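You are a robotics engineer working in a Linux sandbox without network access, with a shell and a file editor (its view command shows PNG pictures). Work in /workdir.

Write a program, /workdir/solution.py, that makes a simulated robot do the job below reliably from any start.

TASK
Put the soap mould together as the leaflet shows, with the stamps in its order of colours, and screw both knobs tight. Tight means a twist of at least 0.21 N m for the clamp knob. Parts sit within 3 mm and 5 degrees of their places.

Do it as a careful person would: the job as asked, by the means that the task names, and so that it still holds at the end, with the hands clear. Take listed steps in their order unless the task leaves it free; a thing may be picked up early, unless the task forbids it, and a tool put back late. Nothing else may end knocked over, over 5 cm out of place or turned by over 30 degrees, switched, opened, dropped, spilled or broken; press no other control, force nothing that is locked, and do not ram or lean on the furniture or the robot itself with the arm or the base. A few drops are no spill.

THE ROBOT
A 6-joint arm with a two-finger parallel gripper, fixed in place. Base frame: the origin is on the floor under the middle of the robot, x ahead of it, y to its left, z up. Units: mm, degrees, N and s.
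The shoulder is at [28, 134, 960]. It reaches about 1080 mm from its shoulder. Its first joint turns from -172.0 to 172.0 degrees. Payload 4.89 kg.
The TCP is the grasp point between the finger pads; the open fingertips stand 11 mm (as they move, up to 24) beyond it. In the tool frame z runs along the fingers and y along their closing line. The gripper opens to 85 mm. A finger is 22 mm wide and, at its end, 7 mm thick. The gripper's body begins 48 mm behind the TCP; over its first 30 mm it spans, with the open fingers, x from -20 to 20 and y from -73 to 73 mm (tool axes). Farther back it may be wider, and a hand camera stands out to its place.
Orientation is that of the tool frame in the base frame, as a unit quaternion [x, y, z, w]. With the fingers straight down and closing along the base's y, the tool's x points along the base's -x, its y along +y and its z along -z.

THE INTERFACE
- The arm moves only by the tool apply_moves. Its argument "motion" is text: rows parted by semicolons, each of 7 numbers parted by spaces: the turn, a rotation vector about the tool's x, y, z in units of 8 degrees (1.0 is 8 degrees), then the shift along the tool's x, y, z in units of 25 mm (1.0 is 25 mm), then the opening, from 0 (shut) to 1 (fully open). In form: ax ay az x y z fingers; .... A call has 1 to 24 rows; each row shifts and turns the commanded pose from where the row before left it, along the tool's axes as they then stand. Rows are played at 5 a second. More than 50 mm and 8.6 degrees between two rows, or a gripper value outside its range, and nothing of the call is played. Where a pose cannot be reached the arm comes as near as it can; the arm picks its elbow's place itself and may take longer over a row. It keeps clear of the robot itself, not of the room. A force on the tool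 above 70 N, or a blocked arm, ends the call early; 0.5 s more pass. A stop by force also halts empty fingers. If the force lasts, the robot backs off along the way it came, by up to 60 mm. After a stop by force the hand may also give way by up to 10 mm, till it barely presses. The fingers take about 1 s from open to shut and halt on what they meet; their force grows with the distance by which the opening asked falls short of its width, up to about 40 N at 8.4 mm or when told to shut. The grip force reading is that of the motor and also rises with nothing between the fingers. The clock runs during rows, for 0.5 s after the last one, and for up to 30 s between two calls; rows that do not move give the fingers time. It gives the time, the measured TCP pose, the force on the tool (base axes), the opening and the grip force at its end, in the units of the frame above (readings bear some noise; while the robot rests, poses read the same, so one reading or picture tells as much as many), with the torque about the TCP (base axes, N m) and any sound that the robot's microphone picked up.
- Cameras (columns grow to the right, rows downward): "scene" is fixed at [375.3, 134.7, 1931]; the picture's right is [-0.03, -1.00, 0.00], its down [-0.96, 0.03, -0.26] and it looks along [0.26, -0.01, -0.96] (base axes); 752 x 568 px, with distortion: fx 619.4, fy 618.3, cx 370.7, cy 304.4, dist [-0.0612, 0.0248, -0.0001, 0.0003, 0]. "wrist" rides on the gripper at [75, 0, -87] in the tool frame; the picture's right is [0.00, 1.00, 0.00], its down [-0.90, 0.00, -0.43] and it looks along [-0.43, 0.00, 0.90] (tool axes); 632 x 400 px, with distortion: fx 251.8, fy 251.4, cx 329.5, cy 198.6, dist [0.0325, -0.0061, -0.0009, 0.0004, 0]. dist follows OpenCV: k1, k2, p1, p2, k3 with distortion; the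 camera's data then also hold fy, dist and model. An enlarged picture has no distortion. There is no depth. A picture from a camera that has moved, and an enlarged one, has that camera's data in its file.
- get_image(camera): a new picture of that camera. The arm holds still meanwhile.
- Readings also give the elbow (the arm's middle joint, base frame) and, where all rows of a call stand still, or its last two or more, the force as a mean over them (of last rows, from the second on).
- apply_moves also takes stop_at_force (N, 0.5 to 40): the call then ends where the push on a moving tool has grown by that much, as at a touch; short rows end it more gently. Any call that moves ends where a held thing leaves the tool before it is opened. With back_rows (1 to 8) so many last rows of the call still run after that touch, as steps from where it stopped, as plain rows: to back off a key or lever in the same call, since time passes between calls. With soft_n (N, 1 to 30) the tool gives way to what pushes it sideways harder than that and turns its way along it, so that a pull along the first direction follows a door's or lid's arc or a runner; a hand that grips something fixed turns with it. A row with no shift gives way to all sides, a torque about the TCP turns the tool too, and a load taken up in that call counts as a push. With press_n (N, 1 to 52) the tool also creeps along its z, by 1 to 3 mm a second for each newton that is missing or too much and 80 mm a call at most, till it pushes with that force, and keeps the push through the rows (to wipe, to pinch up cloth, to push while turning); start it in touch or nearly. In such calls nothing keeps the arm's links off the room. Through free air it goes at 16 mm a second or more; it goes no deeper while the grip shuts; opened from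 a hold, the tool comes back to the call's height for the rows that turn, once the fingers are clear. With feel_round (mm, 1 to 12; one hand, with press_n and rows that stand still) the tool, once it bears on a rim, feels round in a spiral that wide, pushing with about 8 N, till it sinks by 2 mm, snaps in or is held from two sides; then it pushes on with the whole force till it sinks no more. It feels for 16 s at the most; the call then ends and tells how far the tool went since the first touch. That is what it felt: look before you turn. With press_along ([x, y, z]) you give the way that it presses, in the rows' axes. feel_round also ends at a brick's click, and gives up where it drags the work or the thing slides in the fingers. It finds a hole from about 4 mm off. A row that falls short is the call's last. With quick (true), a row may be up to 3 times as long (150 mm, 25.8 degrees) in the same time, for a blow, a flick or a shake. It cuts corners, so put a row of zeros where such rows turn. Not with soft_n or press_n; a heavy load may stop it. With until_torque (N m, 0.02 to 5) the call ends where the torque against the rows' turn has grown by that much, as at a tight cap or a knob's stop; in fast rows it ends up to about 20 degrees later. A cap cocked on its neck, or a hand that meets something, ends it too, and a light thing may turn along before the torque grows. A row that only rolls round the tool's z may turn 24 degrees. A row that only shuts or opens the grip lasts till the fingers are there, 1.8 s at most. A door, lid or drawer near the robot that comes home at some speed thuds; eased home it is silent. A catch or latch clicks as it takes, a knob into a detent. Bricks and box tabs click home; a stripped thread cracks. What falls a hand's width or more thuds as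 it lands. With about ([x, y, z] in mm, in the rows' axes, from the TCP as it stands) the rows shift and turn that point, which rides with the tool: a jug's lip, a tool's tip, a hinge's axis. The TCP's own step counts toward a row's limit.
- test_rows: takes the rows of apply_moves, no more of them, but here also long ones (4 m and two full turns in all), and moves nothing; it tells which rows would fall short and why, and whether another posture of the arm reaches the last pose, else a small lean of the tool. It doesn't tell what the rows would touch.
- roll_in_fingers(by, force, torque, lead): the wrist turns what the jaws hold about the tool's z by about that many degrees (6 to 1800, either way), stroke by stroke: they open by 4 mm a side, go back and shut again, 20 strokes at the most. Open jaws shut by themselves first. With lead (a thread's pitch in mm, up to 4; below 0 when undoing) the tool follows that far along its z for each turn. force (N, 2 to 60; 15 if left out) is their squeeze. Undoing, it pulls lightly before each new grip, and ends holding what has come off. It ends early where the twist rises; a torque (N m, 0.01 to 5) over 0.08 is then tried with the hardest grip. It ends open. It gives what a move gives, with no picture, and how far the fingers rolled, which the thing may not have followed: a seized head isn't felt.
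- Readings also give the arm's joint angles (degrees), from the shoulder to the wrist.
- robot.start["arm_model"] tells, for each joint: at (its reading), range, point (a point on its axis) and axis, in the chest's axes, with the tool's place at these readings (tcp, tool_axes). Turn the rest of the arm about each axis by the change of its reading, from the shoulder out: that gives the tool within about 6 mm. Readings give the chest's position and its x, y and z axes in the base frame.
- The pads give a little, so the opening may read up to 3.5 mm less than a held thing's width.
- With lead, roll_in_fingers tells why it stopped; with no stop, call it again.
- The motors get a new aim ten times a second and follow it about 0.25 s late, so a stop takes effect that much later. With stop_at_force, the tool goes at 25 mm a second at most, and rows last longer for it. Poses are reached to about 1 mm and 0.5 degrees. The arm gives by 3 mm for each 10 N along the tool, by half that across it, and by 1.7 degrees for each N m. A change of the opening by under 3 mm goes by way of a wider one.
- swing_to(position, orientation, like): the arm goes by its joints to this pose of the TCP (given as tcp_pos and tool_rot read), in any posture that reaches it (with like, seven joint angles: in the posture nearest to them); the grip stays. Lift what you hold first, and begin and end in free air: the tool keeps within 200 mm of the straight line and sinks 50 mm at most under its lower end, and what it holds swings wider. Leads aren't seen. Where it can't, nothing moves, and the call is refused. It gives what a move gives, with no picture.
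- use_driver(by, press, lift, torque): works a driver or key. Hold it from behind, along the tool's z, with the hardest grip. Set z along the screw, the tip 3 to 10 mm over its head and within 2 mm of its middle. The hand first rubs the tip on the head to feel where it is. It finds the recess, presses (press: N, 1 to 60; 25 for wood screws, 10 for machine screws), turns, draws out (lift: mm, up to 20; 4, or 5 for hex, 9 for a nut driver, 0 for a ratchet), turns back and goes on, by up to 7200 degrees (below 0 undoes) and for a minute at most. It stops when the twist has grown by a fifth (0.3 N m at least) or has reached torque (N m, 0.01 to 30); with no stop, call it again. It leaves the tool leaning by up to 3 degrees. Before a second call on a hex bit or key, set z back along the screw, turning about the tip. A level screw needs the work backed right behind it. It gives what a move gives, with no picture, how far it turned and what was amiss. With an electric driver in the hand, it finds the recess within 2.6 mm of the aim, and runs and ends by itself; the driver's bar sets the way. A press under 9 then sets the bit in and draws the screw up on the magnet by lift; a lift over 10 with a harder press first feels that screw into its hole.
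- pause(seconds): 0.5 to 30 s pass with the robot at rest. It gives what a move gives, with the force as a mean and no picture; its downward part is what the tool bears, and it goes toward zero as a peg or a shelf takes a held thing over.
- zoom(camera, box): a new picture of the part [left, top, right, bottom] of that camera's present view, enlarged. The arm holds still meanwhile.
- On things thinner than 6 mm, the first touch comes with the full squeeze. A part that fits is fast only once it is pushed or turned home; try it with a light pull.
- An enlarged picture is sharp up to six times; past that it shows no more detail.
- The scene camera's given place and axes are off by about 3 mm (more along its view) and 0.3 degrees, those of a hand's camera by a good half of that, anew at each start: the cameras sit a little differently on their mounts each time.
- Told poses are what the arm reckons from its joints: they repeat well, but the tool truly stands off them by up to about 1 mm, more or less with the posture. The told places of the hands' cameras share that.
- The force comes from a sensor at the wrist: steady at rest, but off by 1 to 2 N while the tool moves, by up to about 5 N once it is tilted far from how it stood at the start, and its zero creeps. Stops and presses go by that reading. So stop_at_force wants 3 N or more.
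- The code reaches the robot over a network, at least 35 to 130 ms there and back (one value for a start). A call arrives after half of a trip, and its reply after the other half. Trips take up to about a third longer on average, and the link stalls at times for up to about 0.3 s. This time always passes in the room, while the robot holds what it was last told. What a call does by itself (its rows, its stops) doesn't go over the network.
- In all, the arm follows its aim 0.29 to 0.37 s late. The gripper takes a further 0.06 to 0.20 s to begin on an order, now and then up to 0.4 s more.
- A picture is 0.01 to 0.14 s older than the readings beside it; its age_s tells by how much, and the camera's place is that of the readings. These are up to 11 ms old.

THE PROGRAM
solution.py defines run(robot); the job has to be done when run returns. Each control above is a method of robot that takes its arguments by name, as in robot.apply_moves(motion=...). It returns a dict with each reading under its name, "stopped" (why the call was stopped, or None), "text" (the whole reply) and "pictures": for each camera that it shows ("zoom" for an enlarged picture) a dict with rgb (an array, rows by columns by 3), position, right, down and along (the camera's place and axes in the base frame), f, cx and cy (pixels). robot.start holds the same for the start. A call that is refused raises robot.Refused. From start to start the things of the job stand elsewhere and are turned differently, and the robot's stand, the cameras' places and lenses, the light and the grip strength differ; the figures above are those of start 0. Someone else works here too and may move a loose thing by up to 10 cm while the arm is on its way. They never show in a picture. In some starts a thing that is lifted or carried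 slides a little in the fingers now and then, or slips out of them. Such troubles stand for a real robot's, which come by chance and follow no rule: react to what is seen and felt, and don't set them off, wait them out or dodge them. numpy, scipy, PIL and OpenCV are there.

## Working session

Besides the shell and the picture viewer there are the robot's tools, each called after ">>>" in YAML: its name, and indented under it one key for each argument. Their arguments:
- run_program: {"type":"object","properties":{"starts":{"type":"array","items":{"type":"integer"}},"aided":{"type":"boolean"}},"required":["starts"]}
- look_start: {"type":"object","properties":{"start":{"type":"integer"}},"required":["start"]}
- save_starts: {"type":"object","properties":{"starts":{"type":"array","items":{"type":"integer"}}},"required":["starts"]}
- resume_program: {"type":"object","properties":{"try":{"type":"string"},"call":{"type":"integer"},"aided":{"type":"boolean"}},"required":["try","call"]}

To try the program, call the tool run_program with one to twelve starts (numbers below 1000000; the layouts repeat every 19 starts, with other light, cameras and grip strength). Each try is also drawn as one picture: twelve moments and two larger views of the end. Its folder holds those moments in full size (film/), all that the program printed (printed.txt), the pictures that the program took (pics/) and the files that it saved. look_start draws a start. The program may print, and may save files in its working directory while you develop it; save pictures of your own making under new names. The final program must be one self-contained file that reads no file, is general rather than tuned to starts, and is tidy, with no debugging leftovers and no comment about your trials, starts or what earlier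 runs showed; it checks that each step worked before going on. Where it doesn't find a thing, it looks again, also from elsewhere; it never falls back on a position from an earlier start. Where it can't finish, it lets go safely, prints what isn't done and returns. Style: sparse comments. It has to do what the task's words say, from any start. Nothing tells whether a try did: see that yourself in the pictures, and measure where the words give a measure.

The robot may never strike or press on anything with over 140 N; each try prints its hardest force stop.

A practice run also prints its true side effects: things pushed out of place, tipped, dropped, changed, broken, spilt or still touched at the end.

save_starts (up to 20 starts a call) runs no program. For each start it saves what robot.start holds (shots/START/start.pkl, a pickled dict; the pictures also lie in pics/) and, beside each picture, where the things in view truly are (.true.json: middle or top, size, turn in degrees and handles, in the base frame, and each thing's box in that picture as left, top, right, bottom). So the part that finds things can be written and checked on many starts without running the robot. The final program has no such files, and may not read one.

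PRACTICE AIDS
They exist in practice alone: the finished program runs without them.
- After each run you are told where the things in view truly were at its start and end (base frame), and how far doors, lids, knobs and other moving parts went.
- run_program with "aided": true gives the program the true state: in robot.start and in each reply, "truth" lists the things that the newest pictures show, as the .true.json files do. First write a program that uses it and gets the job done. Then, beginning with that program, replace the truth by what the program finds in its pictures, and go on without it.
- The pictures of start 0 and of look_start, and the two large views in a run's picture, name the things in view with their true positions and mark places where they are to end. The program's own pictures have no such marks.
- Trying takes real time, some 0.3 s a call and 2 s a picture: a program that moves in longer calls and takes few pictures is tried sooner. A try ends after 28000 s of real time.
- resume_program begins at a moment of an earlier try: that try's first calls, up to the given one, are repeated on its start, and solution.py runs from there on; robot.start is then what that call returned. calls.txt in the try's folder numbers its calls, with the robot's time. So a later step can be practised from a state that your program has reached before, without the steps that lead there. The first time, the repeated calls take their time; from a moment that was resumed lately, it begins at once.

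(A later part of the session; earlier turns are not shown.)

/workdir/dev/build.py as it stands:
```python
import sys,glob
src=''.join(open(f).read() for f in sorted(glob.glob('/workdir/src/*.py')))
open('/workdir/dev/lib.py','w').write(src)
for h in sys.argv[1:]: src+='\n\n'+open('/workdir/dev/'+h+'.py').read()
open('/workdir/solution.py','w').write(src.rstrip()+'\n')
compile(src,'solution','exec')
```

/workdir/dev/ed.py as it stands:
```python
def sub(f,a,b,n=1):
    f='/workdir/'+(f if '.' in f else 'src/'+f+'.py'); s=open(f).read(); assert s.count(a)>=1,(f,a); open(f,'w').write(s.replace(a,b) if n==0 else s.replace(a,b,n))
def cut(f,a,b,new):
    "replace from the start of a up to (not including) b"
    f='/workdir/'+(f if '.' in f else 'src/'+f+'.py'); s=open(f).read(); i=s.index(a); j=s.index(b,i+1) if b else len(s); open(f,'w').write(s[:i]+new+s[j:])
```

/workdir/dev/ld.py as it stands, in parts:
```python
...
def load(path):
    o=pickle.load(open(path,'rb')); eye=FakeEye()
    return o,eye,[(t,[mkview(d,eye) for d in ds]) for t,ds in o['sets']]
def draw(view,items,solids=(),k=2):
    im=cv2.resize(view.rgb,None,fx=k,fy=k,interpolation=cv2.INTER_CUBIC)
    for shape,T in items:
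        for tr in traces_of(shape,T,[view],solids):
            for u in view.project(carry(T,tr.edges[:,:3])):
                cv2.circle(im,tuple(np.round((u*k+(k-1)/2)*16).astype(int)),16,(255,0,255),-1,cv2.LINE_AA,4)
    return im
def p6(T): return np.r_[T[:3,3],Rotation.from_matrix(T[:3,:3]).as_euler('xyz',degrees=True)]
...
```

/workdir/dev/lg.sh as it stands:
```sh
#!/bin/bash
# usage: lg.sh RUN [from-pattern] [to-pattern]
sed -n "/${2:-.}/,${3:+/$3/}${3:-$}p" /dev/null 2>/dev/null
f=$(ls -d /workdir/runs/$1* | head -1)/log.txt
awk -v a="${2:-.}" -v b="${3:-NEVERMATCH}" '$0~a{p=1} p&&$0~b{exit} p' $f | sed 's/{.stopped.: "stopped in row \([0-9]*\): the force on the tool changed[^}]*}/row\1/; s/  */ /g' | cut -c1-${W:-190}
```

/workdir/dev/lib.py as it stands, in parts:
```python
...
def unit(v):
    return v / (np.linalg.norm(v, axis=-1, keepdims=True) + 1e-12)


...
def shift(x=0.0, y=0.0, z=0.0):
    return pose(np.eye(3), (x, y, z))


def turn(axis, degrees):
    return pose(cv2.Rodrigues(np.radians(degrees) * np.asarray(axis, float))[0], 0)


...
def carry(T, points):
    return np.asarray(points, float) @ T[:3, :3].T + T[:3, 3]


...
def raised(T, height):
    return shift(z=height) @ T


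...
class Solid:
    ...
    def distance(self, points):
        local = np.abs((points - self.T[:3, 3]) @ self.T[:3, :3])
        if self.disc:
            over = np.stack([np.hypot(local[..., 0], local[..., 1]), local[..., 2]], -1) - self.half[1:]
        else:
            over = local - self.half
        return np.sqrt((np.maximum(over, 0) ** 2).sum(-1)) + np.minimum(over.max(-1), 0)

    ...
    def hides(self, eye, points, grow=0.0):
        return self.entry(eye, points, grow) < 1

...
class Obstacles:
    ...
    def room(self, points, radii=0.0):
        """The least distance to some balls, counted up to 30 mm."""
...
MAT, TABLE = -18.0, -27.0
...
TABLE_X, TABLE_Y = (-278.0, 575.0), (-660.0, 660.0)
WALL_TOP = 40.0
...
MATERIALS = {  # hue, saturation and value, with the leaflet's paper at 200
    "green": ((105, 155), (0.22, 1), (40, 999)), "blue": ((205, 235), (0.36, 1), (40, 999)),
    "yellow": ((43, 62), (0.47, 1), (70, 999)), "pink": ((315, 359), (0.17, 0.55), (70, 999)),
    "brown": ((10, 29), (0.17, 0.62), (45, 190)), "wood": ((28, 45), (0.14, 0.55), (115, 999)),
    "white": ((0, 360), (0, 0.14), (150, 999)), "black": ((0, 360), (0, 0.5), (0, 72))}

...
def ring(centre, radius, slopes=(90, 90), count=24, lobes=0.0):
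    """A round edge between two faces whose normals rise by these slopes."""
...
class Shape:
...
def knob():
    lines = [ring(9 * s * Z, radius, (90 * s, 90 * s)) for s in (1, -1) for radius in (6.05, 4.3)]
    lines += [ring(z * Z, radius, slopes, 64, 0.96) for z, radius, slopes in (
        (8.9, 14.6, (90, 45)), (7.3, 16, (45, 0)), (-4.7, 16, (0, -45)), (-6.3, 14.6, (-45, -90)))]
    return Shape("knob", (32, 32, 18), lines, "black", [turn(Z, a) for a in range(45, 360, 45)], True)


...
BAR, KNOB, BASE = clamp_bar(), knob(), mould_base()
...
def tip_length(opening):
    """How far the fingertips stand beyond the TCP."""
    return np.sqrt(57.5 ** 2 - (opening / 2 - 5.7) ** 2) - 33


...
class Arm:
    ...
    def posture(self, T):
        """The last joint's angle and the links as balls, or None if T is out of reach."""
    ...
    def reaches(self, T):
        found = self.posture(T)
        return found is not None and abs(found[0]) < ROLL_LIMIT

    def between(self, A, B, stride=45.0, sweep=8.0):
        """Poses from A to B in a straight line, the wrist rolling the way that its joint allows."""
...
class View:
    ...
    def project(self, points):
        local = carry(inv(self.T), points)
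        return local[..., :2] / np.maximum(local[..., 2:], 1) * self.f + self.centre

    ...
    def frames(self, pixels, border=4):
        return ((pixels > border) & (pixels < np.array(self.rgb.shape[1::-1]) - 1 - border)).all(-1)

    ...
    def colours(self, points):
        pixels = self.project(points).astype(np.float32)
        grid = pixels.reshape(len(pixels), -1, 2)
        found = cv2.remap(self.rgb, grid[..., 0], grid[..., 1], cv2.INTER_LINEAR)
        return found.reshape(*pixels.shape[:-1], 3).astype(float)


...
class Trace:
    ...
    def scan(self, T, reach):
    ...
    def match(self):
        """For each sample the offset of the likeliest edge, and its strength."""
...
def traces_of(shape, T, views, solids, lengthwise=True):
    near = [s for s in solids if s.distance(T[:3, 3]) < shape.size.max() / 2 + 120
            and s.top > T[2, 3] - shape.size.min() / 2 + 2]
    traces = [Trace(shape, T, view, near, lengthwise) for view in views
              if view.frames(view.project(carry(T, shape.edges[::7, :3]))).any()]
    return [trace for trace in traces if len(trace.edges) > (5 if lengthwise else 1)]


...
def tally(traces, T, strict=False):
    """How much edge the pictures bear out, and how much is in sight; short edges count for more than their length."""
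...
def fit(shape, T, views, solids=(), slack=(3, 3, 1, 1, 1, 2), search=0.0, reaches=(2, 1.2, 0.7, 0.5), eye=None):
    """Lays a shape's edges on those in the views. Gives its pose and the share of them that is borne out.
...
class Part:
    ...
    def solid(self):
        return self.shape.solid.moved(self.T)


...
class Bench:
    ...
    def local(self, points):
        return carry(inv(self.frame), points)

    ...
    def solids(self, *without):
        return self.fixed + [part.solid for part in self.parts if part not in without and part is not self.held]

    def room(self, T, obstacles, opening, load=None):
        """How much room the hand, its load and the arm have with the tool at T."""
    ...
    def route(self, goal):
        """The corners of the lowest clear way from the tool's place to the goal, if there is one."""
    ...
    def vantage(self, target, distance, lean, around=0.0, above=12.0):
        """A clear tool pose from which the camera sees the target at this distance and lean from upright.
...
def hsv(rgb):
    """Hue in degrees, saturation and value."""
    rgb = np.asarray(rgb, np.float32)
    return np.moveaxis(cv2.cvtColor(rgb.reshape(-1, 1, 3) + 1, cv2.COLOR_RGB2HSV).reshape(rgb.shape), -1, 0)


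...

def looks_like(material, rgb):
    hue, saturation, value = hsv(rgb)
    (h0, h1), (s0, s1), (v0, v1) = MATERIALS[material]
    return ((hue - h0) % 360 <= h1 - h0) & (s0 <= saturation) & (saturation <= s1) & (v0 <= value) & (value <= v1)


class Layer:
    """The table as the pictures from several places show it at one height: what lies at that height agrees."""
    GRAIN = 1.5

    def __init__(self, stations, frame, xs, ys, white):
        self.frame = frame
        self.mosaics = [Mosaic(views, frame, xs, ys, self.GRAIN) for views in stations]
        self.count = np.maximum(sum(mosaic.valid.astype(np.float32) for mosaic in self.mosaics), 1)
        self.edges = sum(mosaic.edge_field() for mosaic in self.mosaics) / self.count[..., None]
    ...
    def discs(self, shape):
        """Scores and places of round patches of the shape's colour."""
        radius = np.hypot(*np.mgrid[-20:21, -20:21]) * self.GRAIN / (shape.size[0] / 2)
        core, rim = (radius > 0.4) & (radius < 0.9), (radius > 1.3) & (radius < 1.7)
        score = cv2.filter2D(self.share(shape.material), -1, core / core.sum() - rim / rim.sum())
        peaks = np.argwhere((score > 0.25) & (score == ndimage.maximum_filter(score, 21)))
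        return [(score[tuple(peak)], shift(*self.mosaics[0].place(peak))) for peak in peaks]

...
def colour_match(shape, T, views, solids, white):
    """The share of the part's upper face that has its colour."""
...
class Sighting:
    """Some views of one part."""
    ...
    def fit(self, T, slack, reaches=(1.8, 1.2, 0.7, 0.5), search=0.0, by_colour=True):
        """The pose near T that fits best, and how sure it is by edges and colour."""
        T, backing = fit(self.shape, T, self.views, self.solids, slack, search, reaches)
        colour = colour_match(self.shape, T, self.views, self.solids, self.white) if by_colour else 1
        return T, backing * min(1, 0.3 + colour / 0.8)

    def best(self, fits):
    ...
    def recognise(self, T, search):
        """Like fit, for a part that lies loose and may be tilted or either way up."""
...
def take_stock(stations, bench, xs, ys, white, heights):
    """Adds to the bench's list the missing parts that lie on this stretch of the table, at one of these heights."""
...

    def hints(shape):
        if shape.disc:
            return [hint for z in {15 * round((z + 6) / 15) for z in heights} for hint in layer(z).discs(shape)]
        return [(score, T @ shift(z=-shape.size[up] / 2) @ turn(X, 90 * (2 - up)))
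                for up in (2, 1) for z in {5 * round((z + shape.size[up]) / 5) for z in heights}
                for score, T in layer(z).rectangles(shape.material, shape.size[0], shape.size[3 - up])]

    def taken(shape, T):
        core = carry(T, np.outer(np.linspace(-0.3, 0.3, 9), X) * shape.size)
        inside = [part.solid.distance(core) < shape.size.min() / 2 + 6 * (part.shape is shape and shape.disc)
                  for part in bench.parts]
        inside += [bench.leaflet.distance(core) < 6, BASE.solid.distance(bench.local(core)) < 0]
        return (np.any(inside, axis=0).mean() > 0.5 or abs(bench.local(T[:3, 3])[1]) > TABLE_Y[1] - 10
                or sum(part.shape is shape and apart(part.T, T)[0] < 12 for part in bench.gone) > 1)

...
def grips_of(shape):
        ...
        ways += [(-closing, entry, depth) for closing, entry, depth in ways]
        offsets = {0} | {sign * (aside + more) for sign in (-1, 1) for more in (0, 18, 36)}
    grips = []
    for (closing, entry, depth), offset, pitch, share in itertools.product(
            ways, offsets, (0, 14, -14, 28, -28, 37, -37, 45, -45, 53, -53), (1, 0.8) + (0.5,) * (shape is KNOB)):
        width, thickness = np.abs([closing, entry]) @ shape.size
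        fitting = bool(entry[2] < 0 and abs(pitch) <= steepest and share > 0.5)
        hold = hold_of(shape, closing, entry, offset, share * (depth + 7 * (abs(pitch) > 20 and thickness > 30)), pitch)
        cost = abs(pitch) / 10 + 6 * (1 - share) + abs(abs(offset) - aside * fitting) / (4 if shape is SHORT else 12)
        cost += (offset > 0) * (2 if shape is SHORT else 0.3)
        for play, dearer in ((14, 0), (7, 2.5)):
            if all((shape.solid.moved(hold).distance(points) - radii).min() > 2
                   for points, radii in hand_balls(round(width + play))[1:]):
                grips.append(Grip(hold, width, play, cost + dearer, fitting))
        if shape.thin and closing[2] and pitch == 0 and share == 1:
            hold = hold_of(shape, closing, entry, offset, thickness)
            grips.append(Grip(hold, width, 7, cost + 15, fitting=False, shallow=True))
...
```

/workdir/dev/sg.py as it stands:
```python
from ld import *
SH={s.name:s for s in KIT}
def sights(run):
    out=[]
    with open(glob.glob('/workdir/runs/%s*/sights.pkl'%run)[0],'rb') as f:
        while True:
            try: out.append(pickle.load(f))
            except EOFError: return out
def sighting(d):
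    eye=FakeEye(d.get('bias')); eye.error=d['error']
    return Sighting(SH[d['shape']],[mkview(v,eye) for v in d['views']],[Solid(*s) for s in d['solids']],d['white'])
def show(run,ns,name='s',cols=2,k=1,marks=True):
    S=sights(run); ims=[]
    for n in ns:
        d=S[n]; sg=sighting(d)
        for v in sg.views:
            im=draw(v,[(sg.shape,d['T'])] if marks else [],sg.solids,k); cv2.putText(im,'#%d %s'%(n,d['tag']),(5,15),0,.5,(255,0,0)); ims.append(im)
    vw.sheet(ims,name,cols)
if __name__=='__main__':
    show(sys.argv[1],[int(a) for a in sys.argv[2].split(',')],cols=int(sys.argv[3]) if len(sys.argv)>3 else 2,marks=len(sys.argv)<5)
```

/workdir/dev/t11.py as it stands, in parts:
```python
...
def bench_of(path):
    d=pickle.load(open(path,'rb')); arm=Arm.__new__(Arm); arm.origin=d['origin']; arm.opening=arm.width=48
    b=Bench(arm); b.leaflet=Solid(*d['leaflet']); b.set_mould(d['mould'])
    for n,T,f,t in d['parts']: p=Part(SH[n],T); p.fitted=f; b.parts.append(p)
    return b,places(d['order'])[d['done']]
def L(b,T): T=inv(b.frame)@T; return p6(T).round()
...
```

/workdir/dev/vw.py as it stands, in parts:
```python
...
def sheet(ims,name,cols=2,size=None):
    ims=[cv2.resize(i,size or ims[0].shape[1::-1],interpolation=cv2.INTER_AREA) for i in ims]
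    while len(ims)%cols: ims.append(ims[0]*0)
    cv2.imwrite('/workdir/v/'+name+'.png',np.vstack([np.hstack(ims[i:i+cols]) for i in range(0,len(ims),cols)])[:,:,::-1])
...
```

View /workdir/v/s.png

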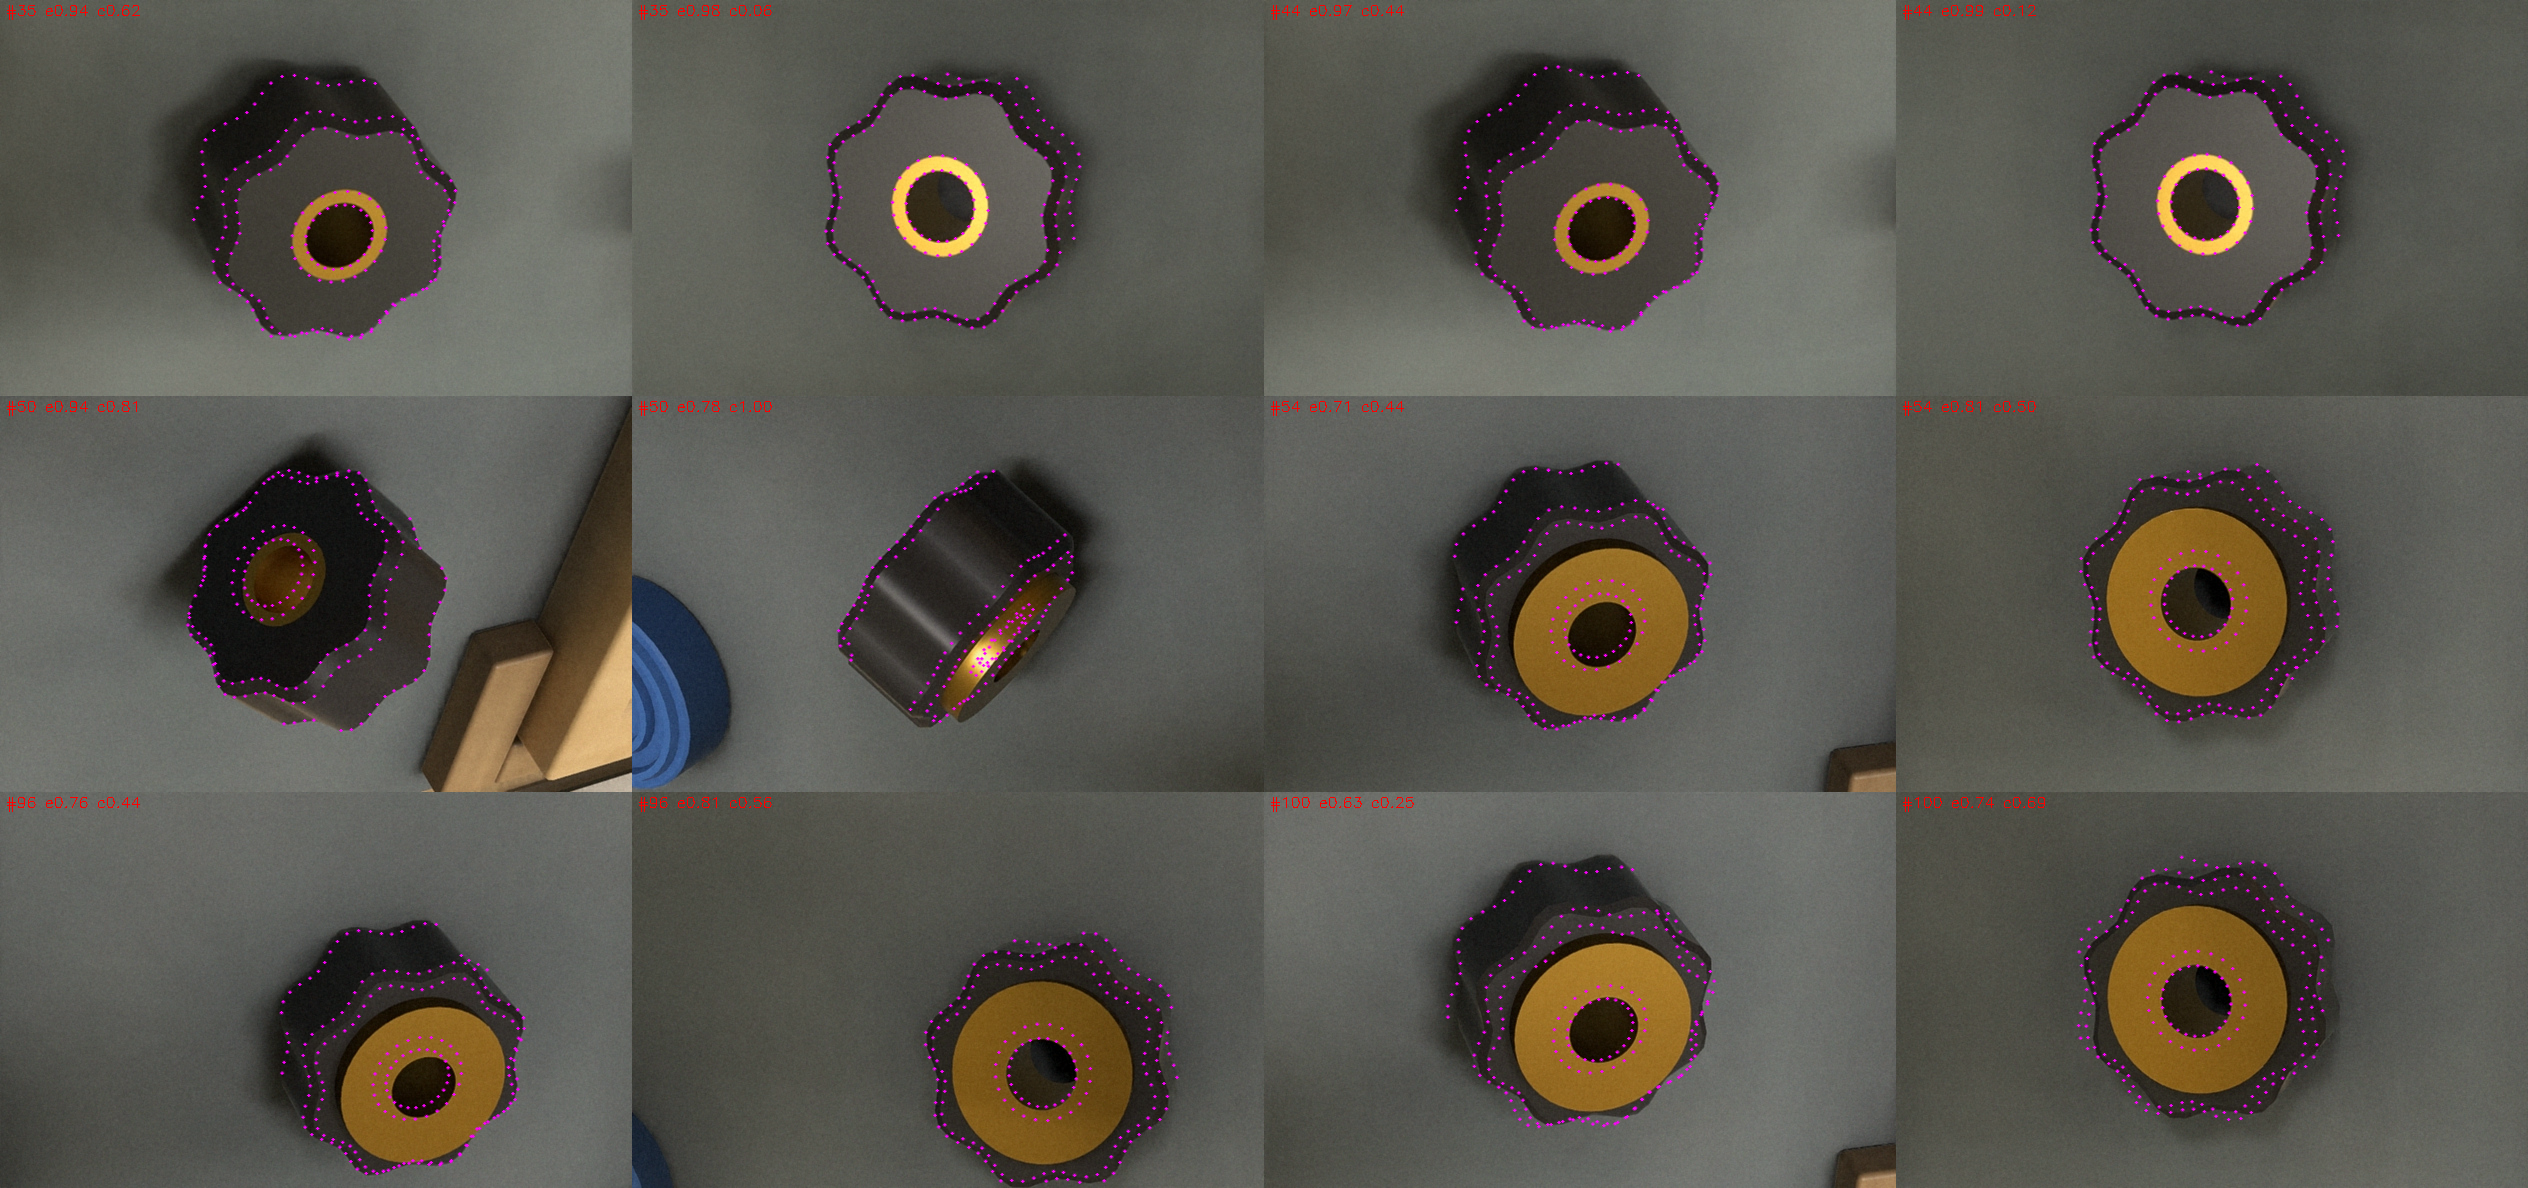

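```bash
cd /workdir
sed -n 1,25p dev/t24.py; ./py - <<'E'
from sg import *
S=sights('036_start222')
for n in (54,96):
    d=S[n]; sg=sighting(d)
    T=d['T']@turn(X,180)
    for R in (10.5,11,11.4,11.8):
        lines=[ring(9*Z,r,(90,90)) for r in (6.05,4.3)]+[ring(-9*Z,4.3,(-90,-90)),ring(-9*Z,R,(0,-90),40)]
        lines+=[ring(z * Z, radius, slopes, 64, 0.96) for z, radius, slopes in ((8.9, 14.6, (90, 45)), (7.3, 16, (45, 0)), (-4.7, 16, (0, -45)), (-6.3, 14.6, (-45, -90)))]
        K=Shape('k',(32,32,18),lines,'black',disc=True)
        best=max((fit(K,raised(T,1.5)@turn(Z,a),sg.views,sg.solids,(2,2,2,2,2,8)) for a in (0,15,30)),key=lambda f:f[1])
        tr=traces_of(K,best[0],sg.views,sg.solids); o=[]
        for t in tr:
            t.scan(best[0],.8); off,s=t.match()
            P=carry(best[0],t.edges[:,:3]); out=unit(t.view.project(carry(best[0],t.edges[:,:3]*(1.02,1.02,1)))-t.origin)
            o.append({int(l):round(float(np.median((off*(t.across*out).sum(1))[t.line==l])/t.scale),2) for l in set(t.line)})
        print(n,R,p6(best[0]),round(best[1],2),round(tally(tr,best[0],True)[0]/tally(tr,best[0],True)[1],2),o[1])
    v=sg.views[1]; c=v.colours(carry(best[0],ring(-9*Z,8.5)[:,:3]))*200/sg.white; print(np.median(hsv(c),1))
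E
```

```text
from t11 import *
import warnings; warnings.simplefilter("ignore")
def chain(b,p,pl):
    for k in range(6):
        t=time.time(); m=Planner(b,p,pl).next_move()
        if not m: print('  NONE',round(time.time()-t)); return
        print('  ','F' if m.final else 'stage','c%.1f'%m.cost,'hold',m.grip.hold[:3,3].round(),'w',m.grip.width,'tool',L(b,m.start@inv(m.grip.hold)),'->',L(b,m.end@inv(m.grip.hold))[3:],'part',L(b,m.end),round(time.time()-t),'s')
        p.T=m.end
        if m.final: return
for st in ('00','16','18'):
  for stance in (turn(X,180),turn(X,90)):
    b,pl=bench_of('runs/034_start200/state%s.pkl'%st); p=[p for p in b.parts if p.shape is pl.shape and not p.fitted][0]
    h=np.abs(stance[2,:3])@pl.shape.size/2
    p.T=b.frame@shift(160,-500,TABLE+h)@turn(Z,20)@stance; print(pl.shape.name,L(b,p.T)); chain(b,p,pl)
for xy in ((37,30),(45,35),(30,24),(-37,-90),(-46,-96)):
    b,pl=bench_of('runs/034_start200/state18.pkl'); p=[p for p in b.parts if p.shape is pl.shape and not p.fitted][0]
    p.T=b.frame@shift(*xy,21); print('cell',xy); chain(b,p,pl)
    d=Planner(b,p,pl).drag(); print('   drag',d and d[1].round())
54 10.5 [ 705.78  -46.02  758.3  -179.89    0.21  -45.21] 0.72 0.54 {2: 0.05, 3: 0.74, 5: 0.04, 6: 0.01, 7: 0.19}
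54 11 [ 705.81  -46.03  758.39 -179.48   -0.25  -45.12] 0.92 0.62 {2: 0.04, 3: 0.24, 5: 0.11, 6: -0.0, 7: 0.24}
54 11.4 [705.74 -46.02 758.24 179.61   0.57 -45.19] 0.91 0.66 {2: 0.05, 3: -0.16, 5: 0.03, 6: 0.02, 7: 0.25}
54 11.8 [ 705.77  -46.01  758.27 -179.98    0.25  -45.18] 0.82 0.57 {2: 0.05, 3: -0.59, 5: 0.03, 6: 0.01, 7: 0.22}
[ 40.59   0.76 151.81]
96 10.5 [ 705.89  -45.85  757.89 -179.26    0.19    0.  ] 0.73 0.53 {2: 0.05, 3: 0.69, 5: 0.01, 6: 0.05, 7: 0.24}
96 11 [ 705.9   -45.85  757.98 -179.01   -0.24    0.03] 0.92 0.61 {2: 0.04, 3: 0.24, 5: 0.05, 6: 0.04, 7: 0.23}
96 11.4 [ 705.87  -45.86  757.83 -179.64    0.56    0.01] 0.88 0.65 {2: 0.07, 3: -0.14, 5: 0.01, 6: 0.05, 7: 0.23}
96 11.8 [ 705.89  -45.86  757.83 -179.36    0.37    0.03] 0.83 0.55 {2: 0.05, 3: -0.55, 5: 0.0, 6: 0.06, 7: 0.22}
[ 40.61   0.77 128.57]
```

```bash
cd /workdir; cat > /tmp/e1.py <<'E'
from ed import *
sub('b_kit','''    lines = [ring(9 * s * Z, radius, (90 * s, 90 * s)) for s in (1, -1) for radius in (6.05, 4.3)]
''','''    lines = [ring(9 * Z, 6.05), ring(9 * Z, 4.3), ring(-9 * Z, 4.3, (-90, -90)), ring(-9 * Z, 11.25, (0, -90), 40)]
''')
sub('b_kit','lines, "black", [turn','lines, "black brass", [turn')
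sub('b_kit','''    "white": ((0, 360), (0, 0.14), (150, 999)), "black": ((0, 360), (0, 0.5), (0, 72))}''','''    "white": ((0, 360), (0, 0.14), (150, 999)), "black": ((0, 360), (0, 0.5), (0, 72)),
    "brass": ((33, 43), (0.64, 1), (60, 999))}''')
cut('f_find','def looks_like','class Layer','''def looks_like(materials, rgb):
    hue, saturation, value = hsv(rgb)
    return np.any([((hue - h0) % 360 <= h1 - h0) & (s0 <= saturation) & (saturation <= s1) & (v0 <= value) & (value <= v1)
                   for (h0, h1), (s0, s1), (v0, v1) in map(MATERIALS.get, materials.split())], axis=0)


''')
sub('f_find','''        colour = colour_match(self.shape, T, self.views, self.solids, self.white) if by_colour else 1
        return T, backing * min(1, 0.3 + colour / 0.8)
''','''        if by_colour and self.shape is not KNOB:  # a knob's top mirrors the light
            backing *= min(1, 0.3 + colour_match(self.shape, T, self.views, self.solids, self.white) / 0.8)
        return T, backing
''')
sub('f_find','''    def hints(shape):
        if shape.disc:
            return [hint for z in {15 * round((z + 6) / 15) for z in heights} for hint in layer(z).discs(shape)]
''','''    def explained(shape, point):
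        """The share of the sight lines through a point that meet a listed part of this shape."""
        eyes = np.array([view.T[:3, 3] for view in views if view.frames(view.project(point))] or [point + 400 * Z])
        hits = [part.solid.hides(eyes, 2 * point - eyes, 3) for part in bench.parts if part.shape is shape]
        return np.any(hits, axis=0).mean()

    def hints(shape):
        if shape.disc:
            return [(score - explained(shape, T[:3, 3]), T)
                    for z in {15 * round((z + 6) / 15) for z in heights} for score, T in layer(z).discs(shape)]
''')
sub('f_find','''        inside = [part.solid.distance(core) < shape.size.min() / 2 + 6 * (part.shape is shape and shape.disc)
                  for part in bench.parts]
''','''        inside = [part.solid.distance(core) < shape.size.min() / 2 for part in bench.parts]
''')
sub('f_find','''        return (np.any(inside, axis=0).mean() > 0.5 or abs(bench.local(T[:3, 3])[1]) > TABLE_Y[1] - 10
''','''        x, y, z = bench.local(T[:3, 3])
        return (np.any(inside, axis=0).mean() > 0.5 or x < TABLE_X[0] - 6 or abs(y) > TABLE_Y[1] - 10 or z < TABLE - 10
''')
sub('g_plan','''        cost = abs(pitch) / 10 + 6''','''        if shape is BAR and closing[2]:  # the pads close on its plate, between the lips
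            width, hold = 12, shift(z=tip_length(12) - tip_length(width)) @ hold @ shift(z=-3.75)
        cost = abs(pitch) / 10 + 6''')
E
./py /tmp/e1.py; python dev/build.py log flip r; sed -n 1,25p dev/t11.py; ./py - <<'E'
from t11 import *
from sg import sights, sighting
S=sights('036_start225'); v=sighting(S[62]).views[-1]
b,pl=bench_of('runs/036_start225/state17.pkl'); b.arm.T=b.arm.aim=v.tool; b.arm.width=b.arm.opening=46
print(L(b,v.tool), b.room(v.tool,Obstacles(b.solids()),46), b.arm.posture(v.tool)[0])
for p in b.parts:
    if p.shape is KNOB:
        g=b.vantage(p.T[:3,3],198,30,35); print(L(b,p.T),L(b,g),b.room(g,Obstacles(b.solids()),46),b.arm.posture(g)[0],b.route(g) is not None)
        if b.route(g) is None:
            print([round(b.room(T,Obstacles(b.solids()),46)) if b.room(T,Obstacles(b.solids()),46)>-999 else None for T in b.arm.between(v.tool,g,14)])
            for h in (0,12,40,85): print(h,[b.arm.reaches(raised(g,h)),b.arm.reaches(raised(v.tool,h))])
E
```

```text
from ld import *
SH={s.name:s for s in KIT}
def bench_of(path):
    d=pickle.load(open(path,'rb')); arm=Arm.__new__(Arm); arm.origin=d['origin']; arm.opening=arm.width=48
    b=Bench(arm); b.leaflet=Solid(*d['leaflet']); b.set_mould(d['mould'])
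    for n,T,f,t in d['parts']: p=Part(SH[n],T); p.fitted=f; b.parts.append(p)
    return b,places(d['order'])[d['done']]
def L(b,T): T=inv(b.frame)@T; return p6(T).round()
def chain(b,p,pl):
    for k in range(6):
        t=time.time(); m=Planner(b,p,pl).next_move()
        if not m: print('  NONE',round(time.time()-t)); return
        print('  ','F' if m.final else 'stage','c%.1f'%m.cost,'hold',m.grip.hold[:3,3].round(),'play',m.grip.play,'sh',m.grip.shallow,'tool',L(b,m.start@inv(m.grip.hold))[3:],'->',L(b,m.end@inv(m.grip.hold))[3:],'part',L(b,m.end),round(time.time()-t),'s')
        p.T=m.end
        if m.final: return
if __name__=='__main__':
  for st in ('021_start49/state13','021_start49/state15','021_start49/state12','021_start46/state14'):
    b,pl=bench_of('runs/%s.pkl'%st); p=[p for p in b.parts if p.shape is pl.shape and not p.fitted][0]; print(st,pl.shape.name); chain(b,p,pl)
    p.T=b.frame@shift(-170,240,MAT+2)@turn(Z,20)@turn(X,90); print(' flat'); chain(b,p,pl)
[-153. -558.   85. -168.   -5.  143.] 21.952452805174943 -4.094551183287525
[-283. -422.  -11.   63.   70. -135.] [-286. -454.   96.  164.   13.  157.] 30.0 -45.683663330947184 True
[-199. -550.  -18.    0.    0.   -0.] [-200. -550.   94.  180.   18. -179.] 30.0 -57.6749128420799 True
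```

```bash
cd /workdir; ./py - <<'E'
from t11 import *
for r in ('035_start225/state16','036_start225/state14','036_start225/state16','036_start225/state17'):
    b,pl=bench_of('runs/%s.pkl'%r); print(r,[L(b,p.T).tolist() for p in b.parts if p.shape is KNOB])
d=pickle.load(open('runs/036_start225/state17.pkl','rb')); print(L(b,d['aim']),d['opening'])
b.arm.T=b.arm.aim=d['aim']; b.arm.width=b.arm.opening=46
p=[p for p in b.parts if p.shape is KNOB][0]
for lean,around in ((55,35),(39,-60)):
    g=b.vantage(p.T[:3,3],198,lean,around); print(L(b,g),b.room(g,Obstacles(b.solids()),46),b.route(g) is not None)
    print([round(b.room(T,Obstacles(b.solids()),46)) if b.room(T,Obstacles(b.solids()),46)>-999 else None for T in b.arm.between(d['aim'],g,14)])
    for h in (0,12,40,85): print(h,[b.arm.reaches(raised(g,h))])
E
W=140 dev/lg.sh 036_start225 'FLIP knob' 'RECOVERED knob' | head -5;  grep -n 'knob' runs/036_start225/log.txt | head -5 | sed 's/  */ /g'
```

```text
035_start225/state16 [[-192.0, -439.0, -9.0, -0.0, 0.0, 10.0], [-271.0, -357.0, -18.0, 0.0, -0.0, 2.0]]
036_start225/state14 [[-192.0, -439.0, -9.0, 0.0, -0.0, 8.0]]
036_start225/state16 [[-283.0, -422.0, -11.0, 63.0, 70.0, -135.0]]
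036_start225/state17 [[-283.0, -422.0, -11.0, 63.0, 70.0, -135.0], [-199.0, -550.0, -18.0, 0.0, 0.0, -0.0]]
[-339. -483.   65.  131.   14.  126.] 46.0
[-339. -483.   64.  131.   13.  126.] 30.0 True
[30]
0 [np.True_]
12 [np.True_]
40 [np.True_]
85 [np.True_]
[-241. -381.   84. -148.   10.  151.] 30.0 False
[None, None, None, None, None, None, None, None, None, 30, 30, 30, 30, 30]
0 [np.True_]
12 [np.True_]
40 [np.True_]
85 [np.True_]
 309 401.2 FLIP knob 7.583086737991633 [ 40. -250. -2. 0.1 -90. 0. ]
 311 407.4 pick#47 [-0.5 -0.1 0.1 -0. -0.1 -0. ] 0.91
 319 419.0 shut knob [-0.5 0.4 -0.5 -0.3 0.2 -0.1] F [-1.2 -2.2 5.6] M [0.37, -0.54, -0.24]
 321 420.7 hold#48 [ 0.3 0.2 -0.1 0. -0.3 0.1] 0.94 w 29.6 
 323 426.7 hold#49 [ 0. -0. -0.1 0.1 -0.1 0.1] 0.90 w 29.6 
14: 124 140.1 stock#8 knob [-55.9 268.4 -2.2 81.9 75.4 143.5] 0.54
15: 124 140.1 stock#9 knob [-58. 269.2 -2.1 139. 89.9 18.8] 0.49
16: 124 140.1 stock#10 knob [-68.1 286.7 44.9 -1.2 0.9 -3.5] 0.25
17: 124 140.1 stock#11 knob [-30.3 267.3 -1.9 93.6 60.5 -7.5] 0.66
18: 154 167.3 stock#12 knob [-283.2 -422.4 -11.1 62.7 70.2 -135.3] 0.34
```

```bash
cd /workdir; sed -n 1,22p runs/036_start225/log.txt | sed 's/  */ /g' | cut -c1-120; cat > dev/t28.py <<'E'
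from t11 import *
from sg import sights, sighting
import lib
def restock(run,n,state,shape,drop=None,xs=(-330,400),ys=(-665,665),heights=(MAT,TABLE,0,12,WALL_TOP)):
    S=sights(run); sg=sighting(S[n]); b,pl=bench_of('runs/%s/state%s.pkl'%(run,state))
    if drop: b.parts=[p for p in b.parts if not drop(b,p)]
    st=[sg.views[i:i+4] for i in range(0,len(sg.views),4)]
    rec=Sighting.recognise
    def r2(s,T,k):
        r=rec(s,T,k); print('   hint',L(b,T)[:3],'->',L(b,r[0]),round(r[1],2)); return r
    Sighting.recognise=r2; dd=Layer.discs
    def d2(s,sh):
        r=dd(s,sh); print('  discs',[(round(float(a),2),L(b,T)[:3].tolist()) for a,T in sorted(r,key=lambda h:-h[0])[:5]]); return r
    Layer.discs=d2
    k=len(b.parts); take_stock(st,b,xs,ys,sg.white,heights); Sighting.recognise=rec; Layer.discs=dd
    print('added',[(p.shape.name,L(b,p.T)) for p in b.parts[k:]])
    return b,sg,st
if __name__=='__main__':
    b,sg,st=restock('036_start225',12,'14',KNOB)
    T=b.frame@shift(-271.6,-357.1,-17.5)@turn(Z,1.8)
    s=Sighting(KNOB,sg.views,b.solids(),sg.white); r=s.recognise(T,4); print(L(b,r[0]),r[1])
    ims=[]
    for v in sg.views:
        u=v.project(T[:3,3])
        if v.frames(u,20):
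            im=draw(v,[],k=4); x,y=(u*4).astype(int); im=cv2.copyMakeBorder(im,200,200,200,200,0); ims.append(im[y:y+400,x:x+400])
    vw.sheet(ims,'s',5)
E
./py dev/t28.py
```

```text
 24 17.0 cal [664.7 274.7 766.2] [-0.02, 0.09, 0.0] -0.04 [1.61, -1.59, 2.51, -0.05, 0.17, 0.06]
 57 35.3 cal [664.7 274.8 766.9] [-0.01, -0.05, -0.0] -0.08 [1.49, -2.0, 1.95, -0.18, 0.19, 0.1]
 91 97.2 inspect#0 pink stamp [ -24.5 -283.9 -11.2 -0.1 -0. 0.1] [ 0.4 -0. 0.1] 0.94
 91 97.2 FLIP pink stamp 6.754665489691391 [-200. 230. -1. 45.1 -90. 0. ]
 93 105.7 pick#1 [-0.2 0.1 0. 0. 0. 0. ] 0.89
 101 117.2 shut pink stamp [-0.2 -0.3 0.6 0.1 0. 0.2] F [-0.6 -2.3 4.7] M [0.3, -0.37, -0.21]
 103 119.1 hold#2 [ 0.1 0.2 0. -0. 0.1 -0. ] 0.84 w 34.1 
 105 125.5 hold#3 [-0.1 -0. 0.1 -0. -0.2 -0. ] 0.71 w 34.1 
 109 133.1 PLACE 14 pink stamp
 124 140.1 stock#4 pink stamp [-202.1 230.4 -0.9 -180. 89.9 45.3] 0.90
 124 140.1 stock#5 pink stamp [-202. 230.3 -0.9 -179.9 89.9 45.4] 0.91
 124 140.1 stock#6 pink stamp [-202.1 230.4 -0.9 -179.9 89.9 45.2] 0.90
 124 140.1 stock#7 pink stamp [-202.2 230.5 -0.9 -179.9 89.9 45.3] 0.89
 124 140.1 stock#8 knob [-55.9 268.4 -2.2 81.9 75.4 143.5] 0.54
 124 140.1 stock#9 knob [-58. 269.2 -2.1 139. 89.9 18.8] 0.49
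 124 140.1 stock#10 knob [-68.1 286.7 44.9 -1.2 0.9 -3.5] 0.25
 124 140.1 stock#11 knob [-30.3 267.3 -1.9 93.6 60.5 -7.5] 0.66
 154 167.3 stock#12 knob [-283.2 -422.4 -11.1 62.7 70.2 -135.3] 0.34
 154 167.3 stock#13 knob [-280.2 -423.8 -5.4 -124.5 -54.8 -60.4] 0.33
 154 167.3 stock#14 knob [-280.6 -49.4 15.1 -2.8 5.1 -1.2] 0.06
 154 167.3 stock#15 knob [-88.2 401.5 -1.4 175.9 86.5 -83.4] 0.33
 158 183.4 inspect#16 pink stamp [-202.3 230.4 -0.3 179.6 90. 45. ] [-0.6 -0.2 0.2] 0.88
  discs [(0.85, [122.0, -277.0, 0.0]), (0.65, [-201.0, 232.0, 0.0])]
  discs [(1.0, [124.0, -280.0, -15.0]), (0.58, [-204.0, 235.0, -15.0])]
  discs [(0.47, [118.0, -296.0, 45.0]), (0.42, [115.0, -247.0, 45.0]), (0.27, [-197.0, 200.0, 45.0])]
  discs [(0.55, [118.0, -266.0, 15.0]), (0.54, [-200.0, 227.0, 15.0])]
   hint [-201.  232.    0.] -> [-202.  231.   -1. -180.   90.   45.] 0.92
   hint [-204.  235.  -15.] -> [-202.  231.   -1. -180.   90.   45.] 0.92
   hint [-200.  227.   15.] -> [-202.  231.   -1. -180.   90.   45.] 0.92
   hint [-197.  200.   45.] -> [-200.  199.   44.   -0.    1.    0.] -0.16
  discs [(0.73, [-284.0, -425.0, 0.0]), (0.66, [-90.0, 401.0, 0.0]), (0.58, [316.0, -665.0, 0.0]), (0.58, [-56.0, 403.0, 0.0]), (0.51, [-284.0, -53.0, 0.0])]
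  discs [(0.65, [-189.0, -437.0, -15.0]), (0.64, [-90.0, 406.0, -15.0]), (0.64, [-272.0, -356.0, -15.0]), (0.56, [-288.0, -425.0, -15.0]), (0.51, [219.0, -665.0, -15.0])]
  discs [(0.65, [-266.0, -419.0, 45.0]), (0.63, [-266.0, -55.0, 45.0]), (0.56, [-90.0, 392.0, 45.0]), (0.54, [-264.0, -388.0, 45.0]), (0.51, [-254.0, -313.0, 45.0])]
  discs [(0.75, [-276.0, -421.0, 15.0]), (0.68, [-278.0, -52.0, 15.0]), (0.63, [-92.0, 398.0, 15.0]), (0.6, [-51.0, 398.0, 15.0]), (0.47, [-8.0, 400.0, 15.0])]
   hint [-276. -421.   15.] -> [-277. -417.   16.    2.    6.   -0.] 0.05
   hint [-284. -425.    0.] -> [-280. -425.   -5.    1.  -71.   -0.] 0.28
   hint [-278.  -52.   15.] -> [-282.  -50.   15.   -3.    5.   12.] 0.09
   hint [-90. 401.   0.] -> [ -80.  390.   -2.   88.   60. -155.] 0.37
added [('pink stamp', array([-202.,  231.,   -1., -180.,   90.,   45.]))]
[-272. -357.  -18.    0.   -0.    1.] 0.853259299830343
```

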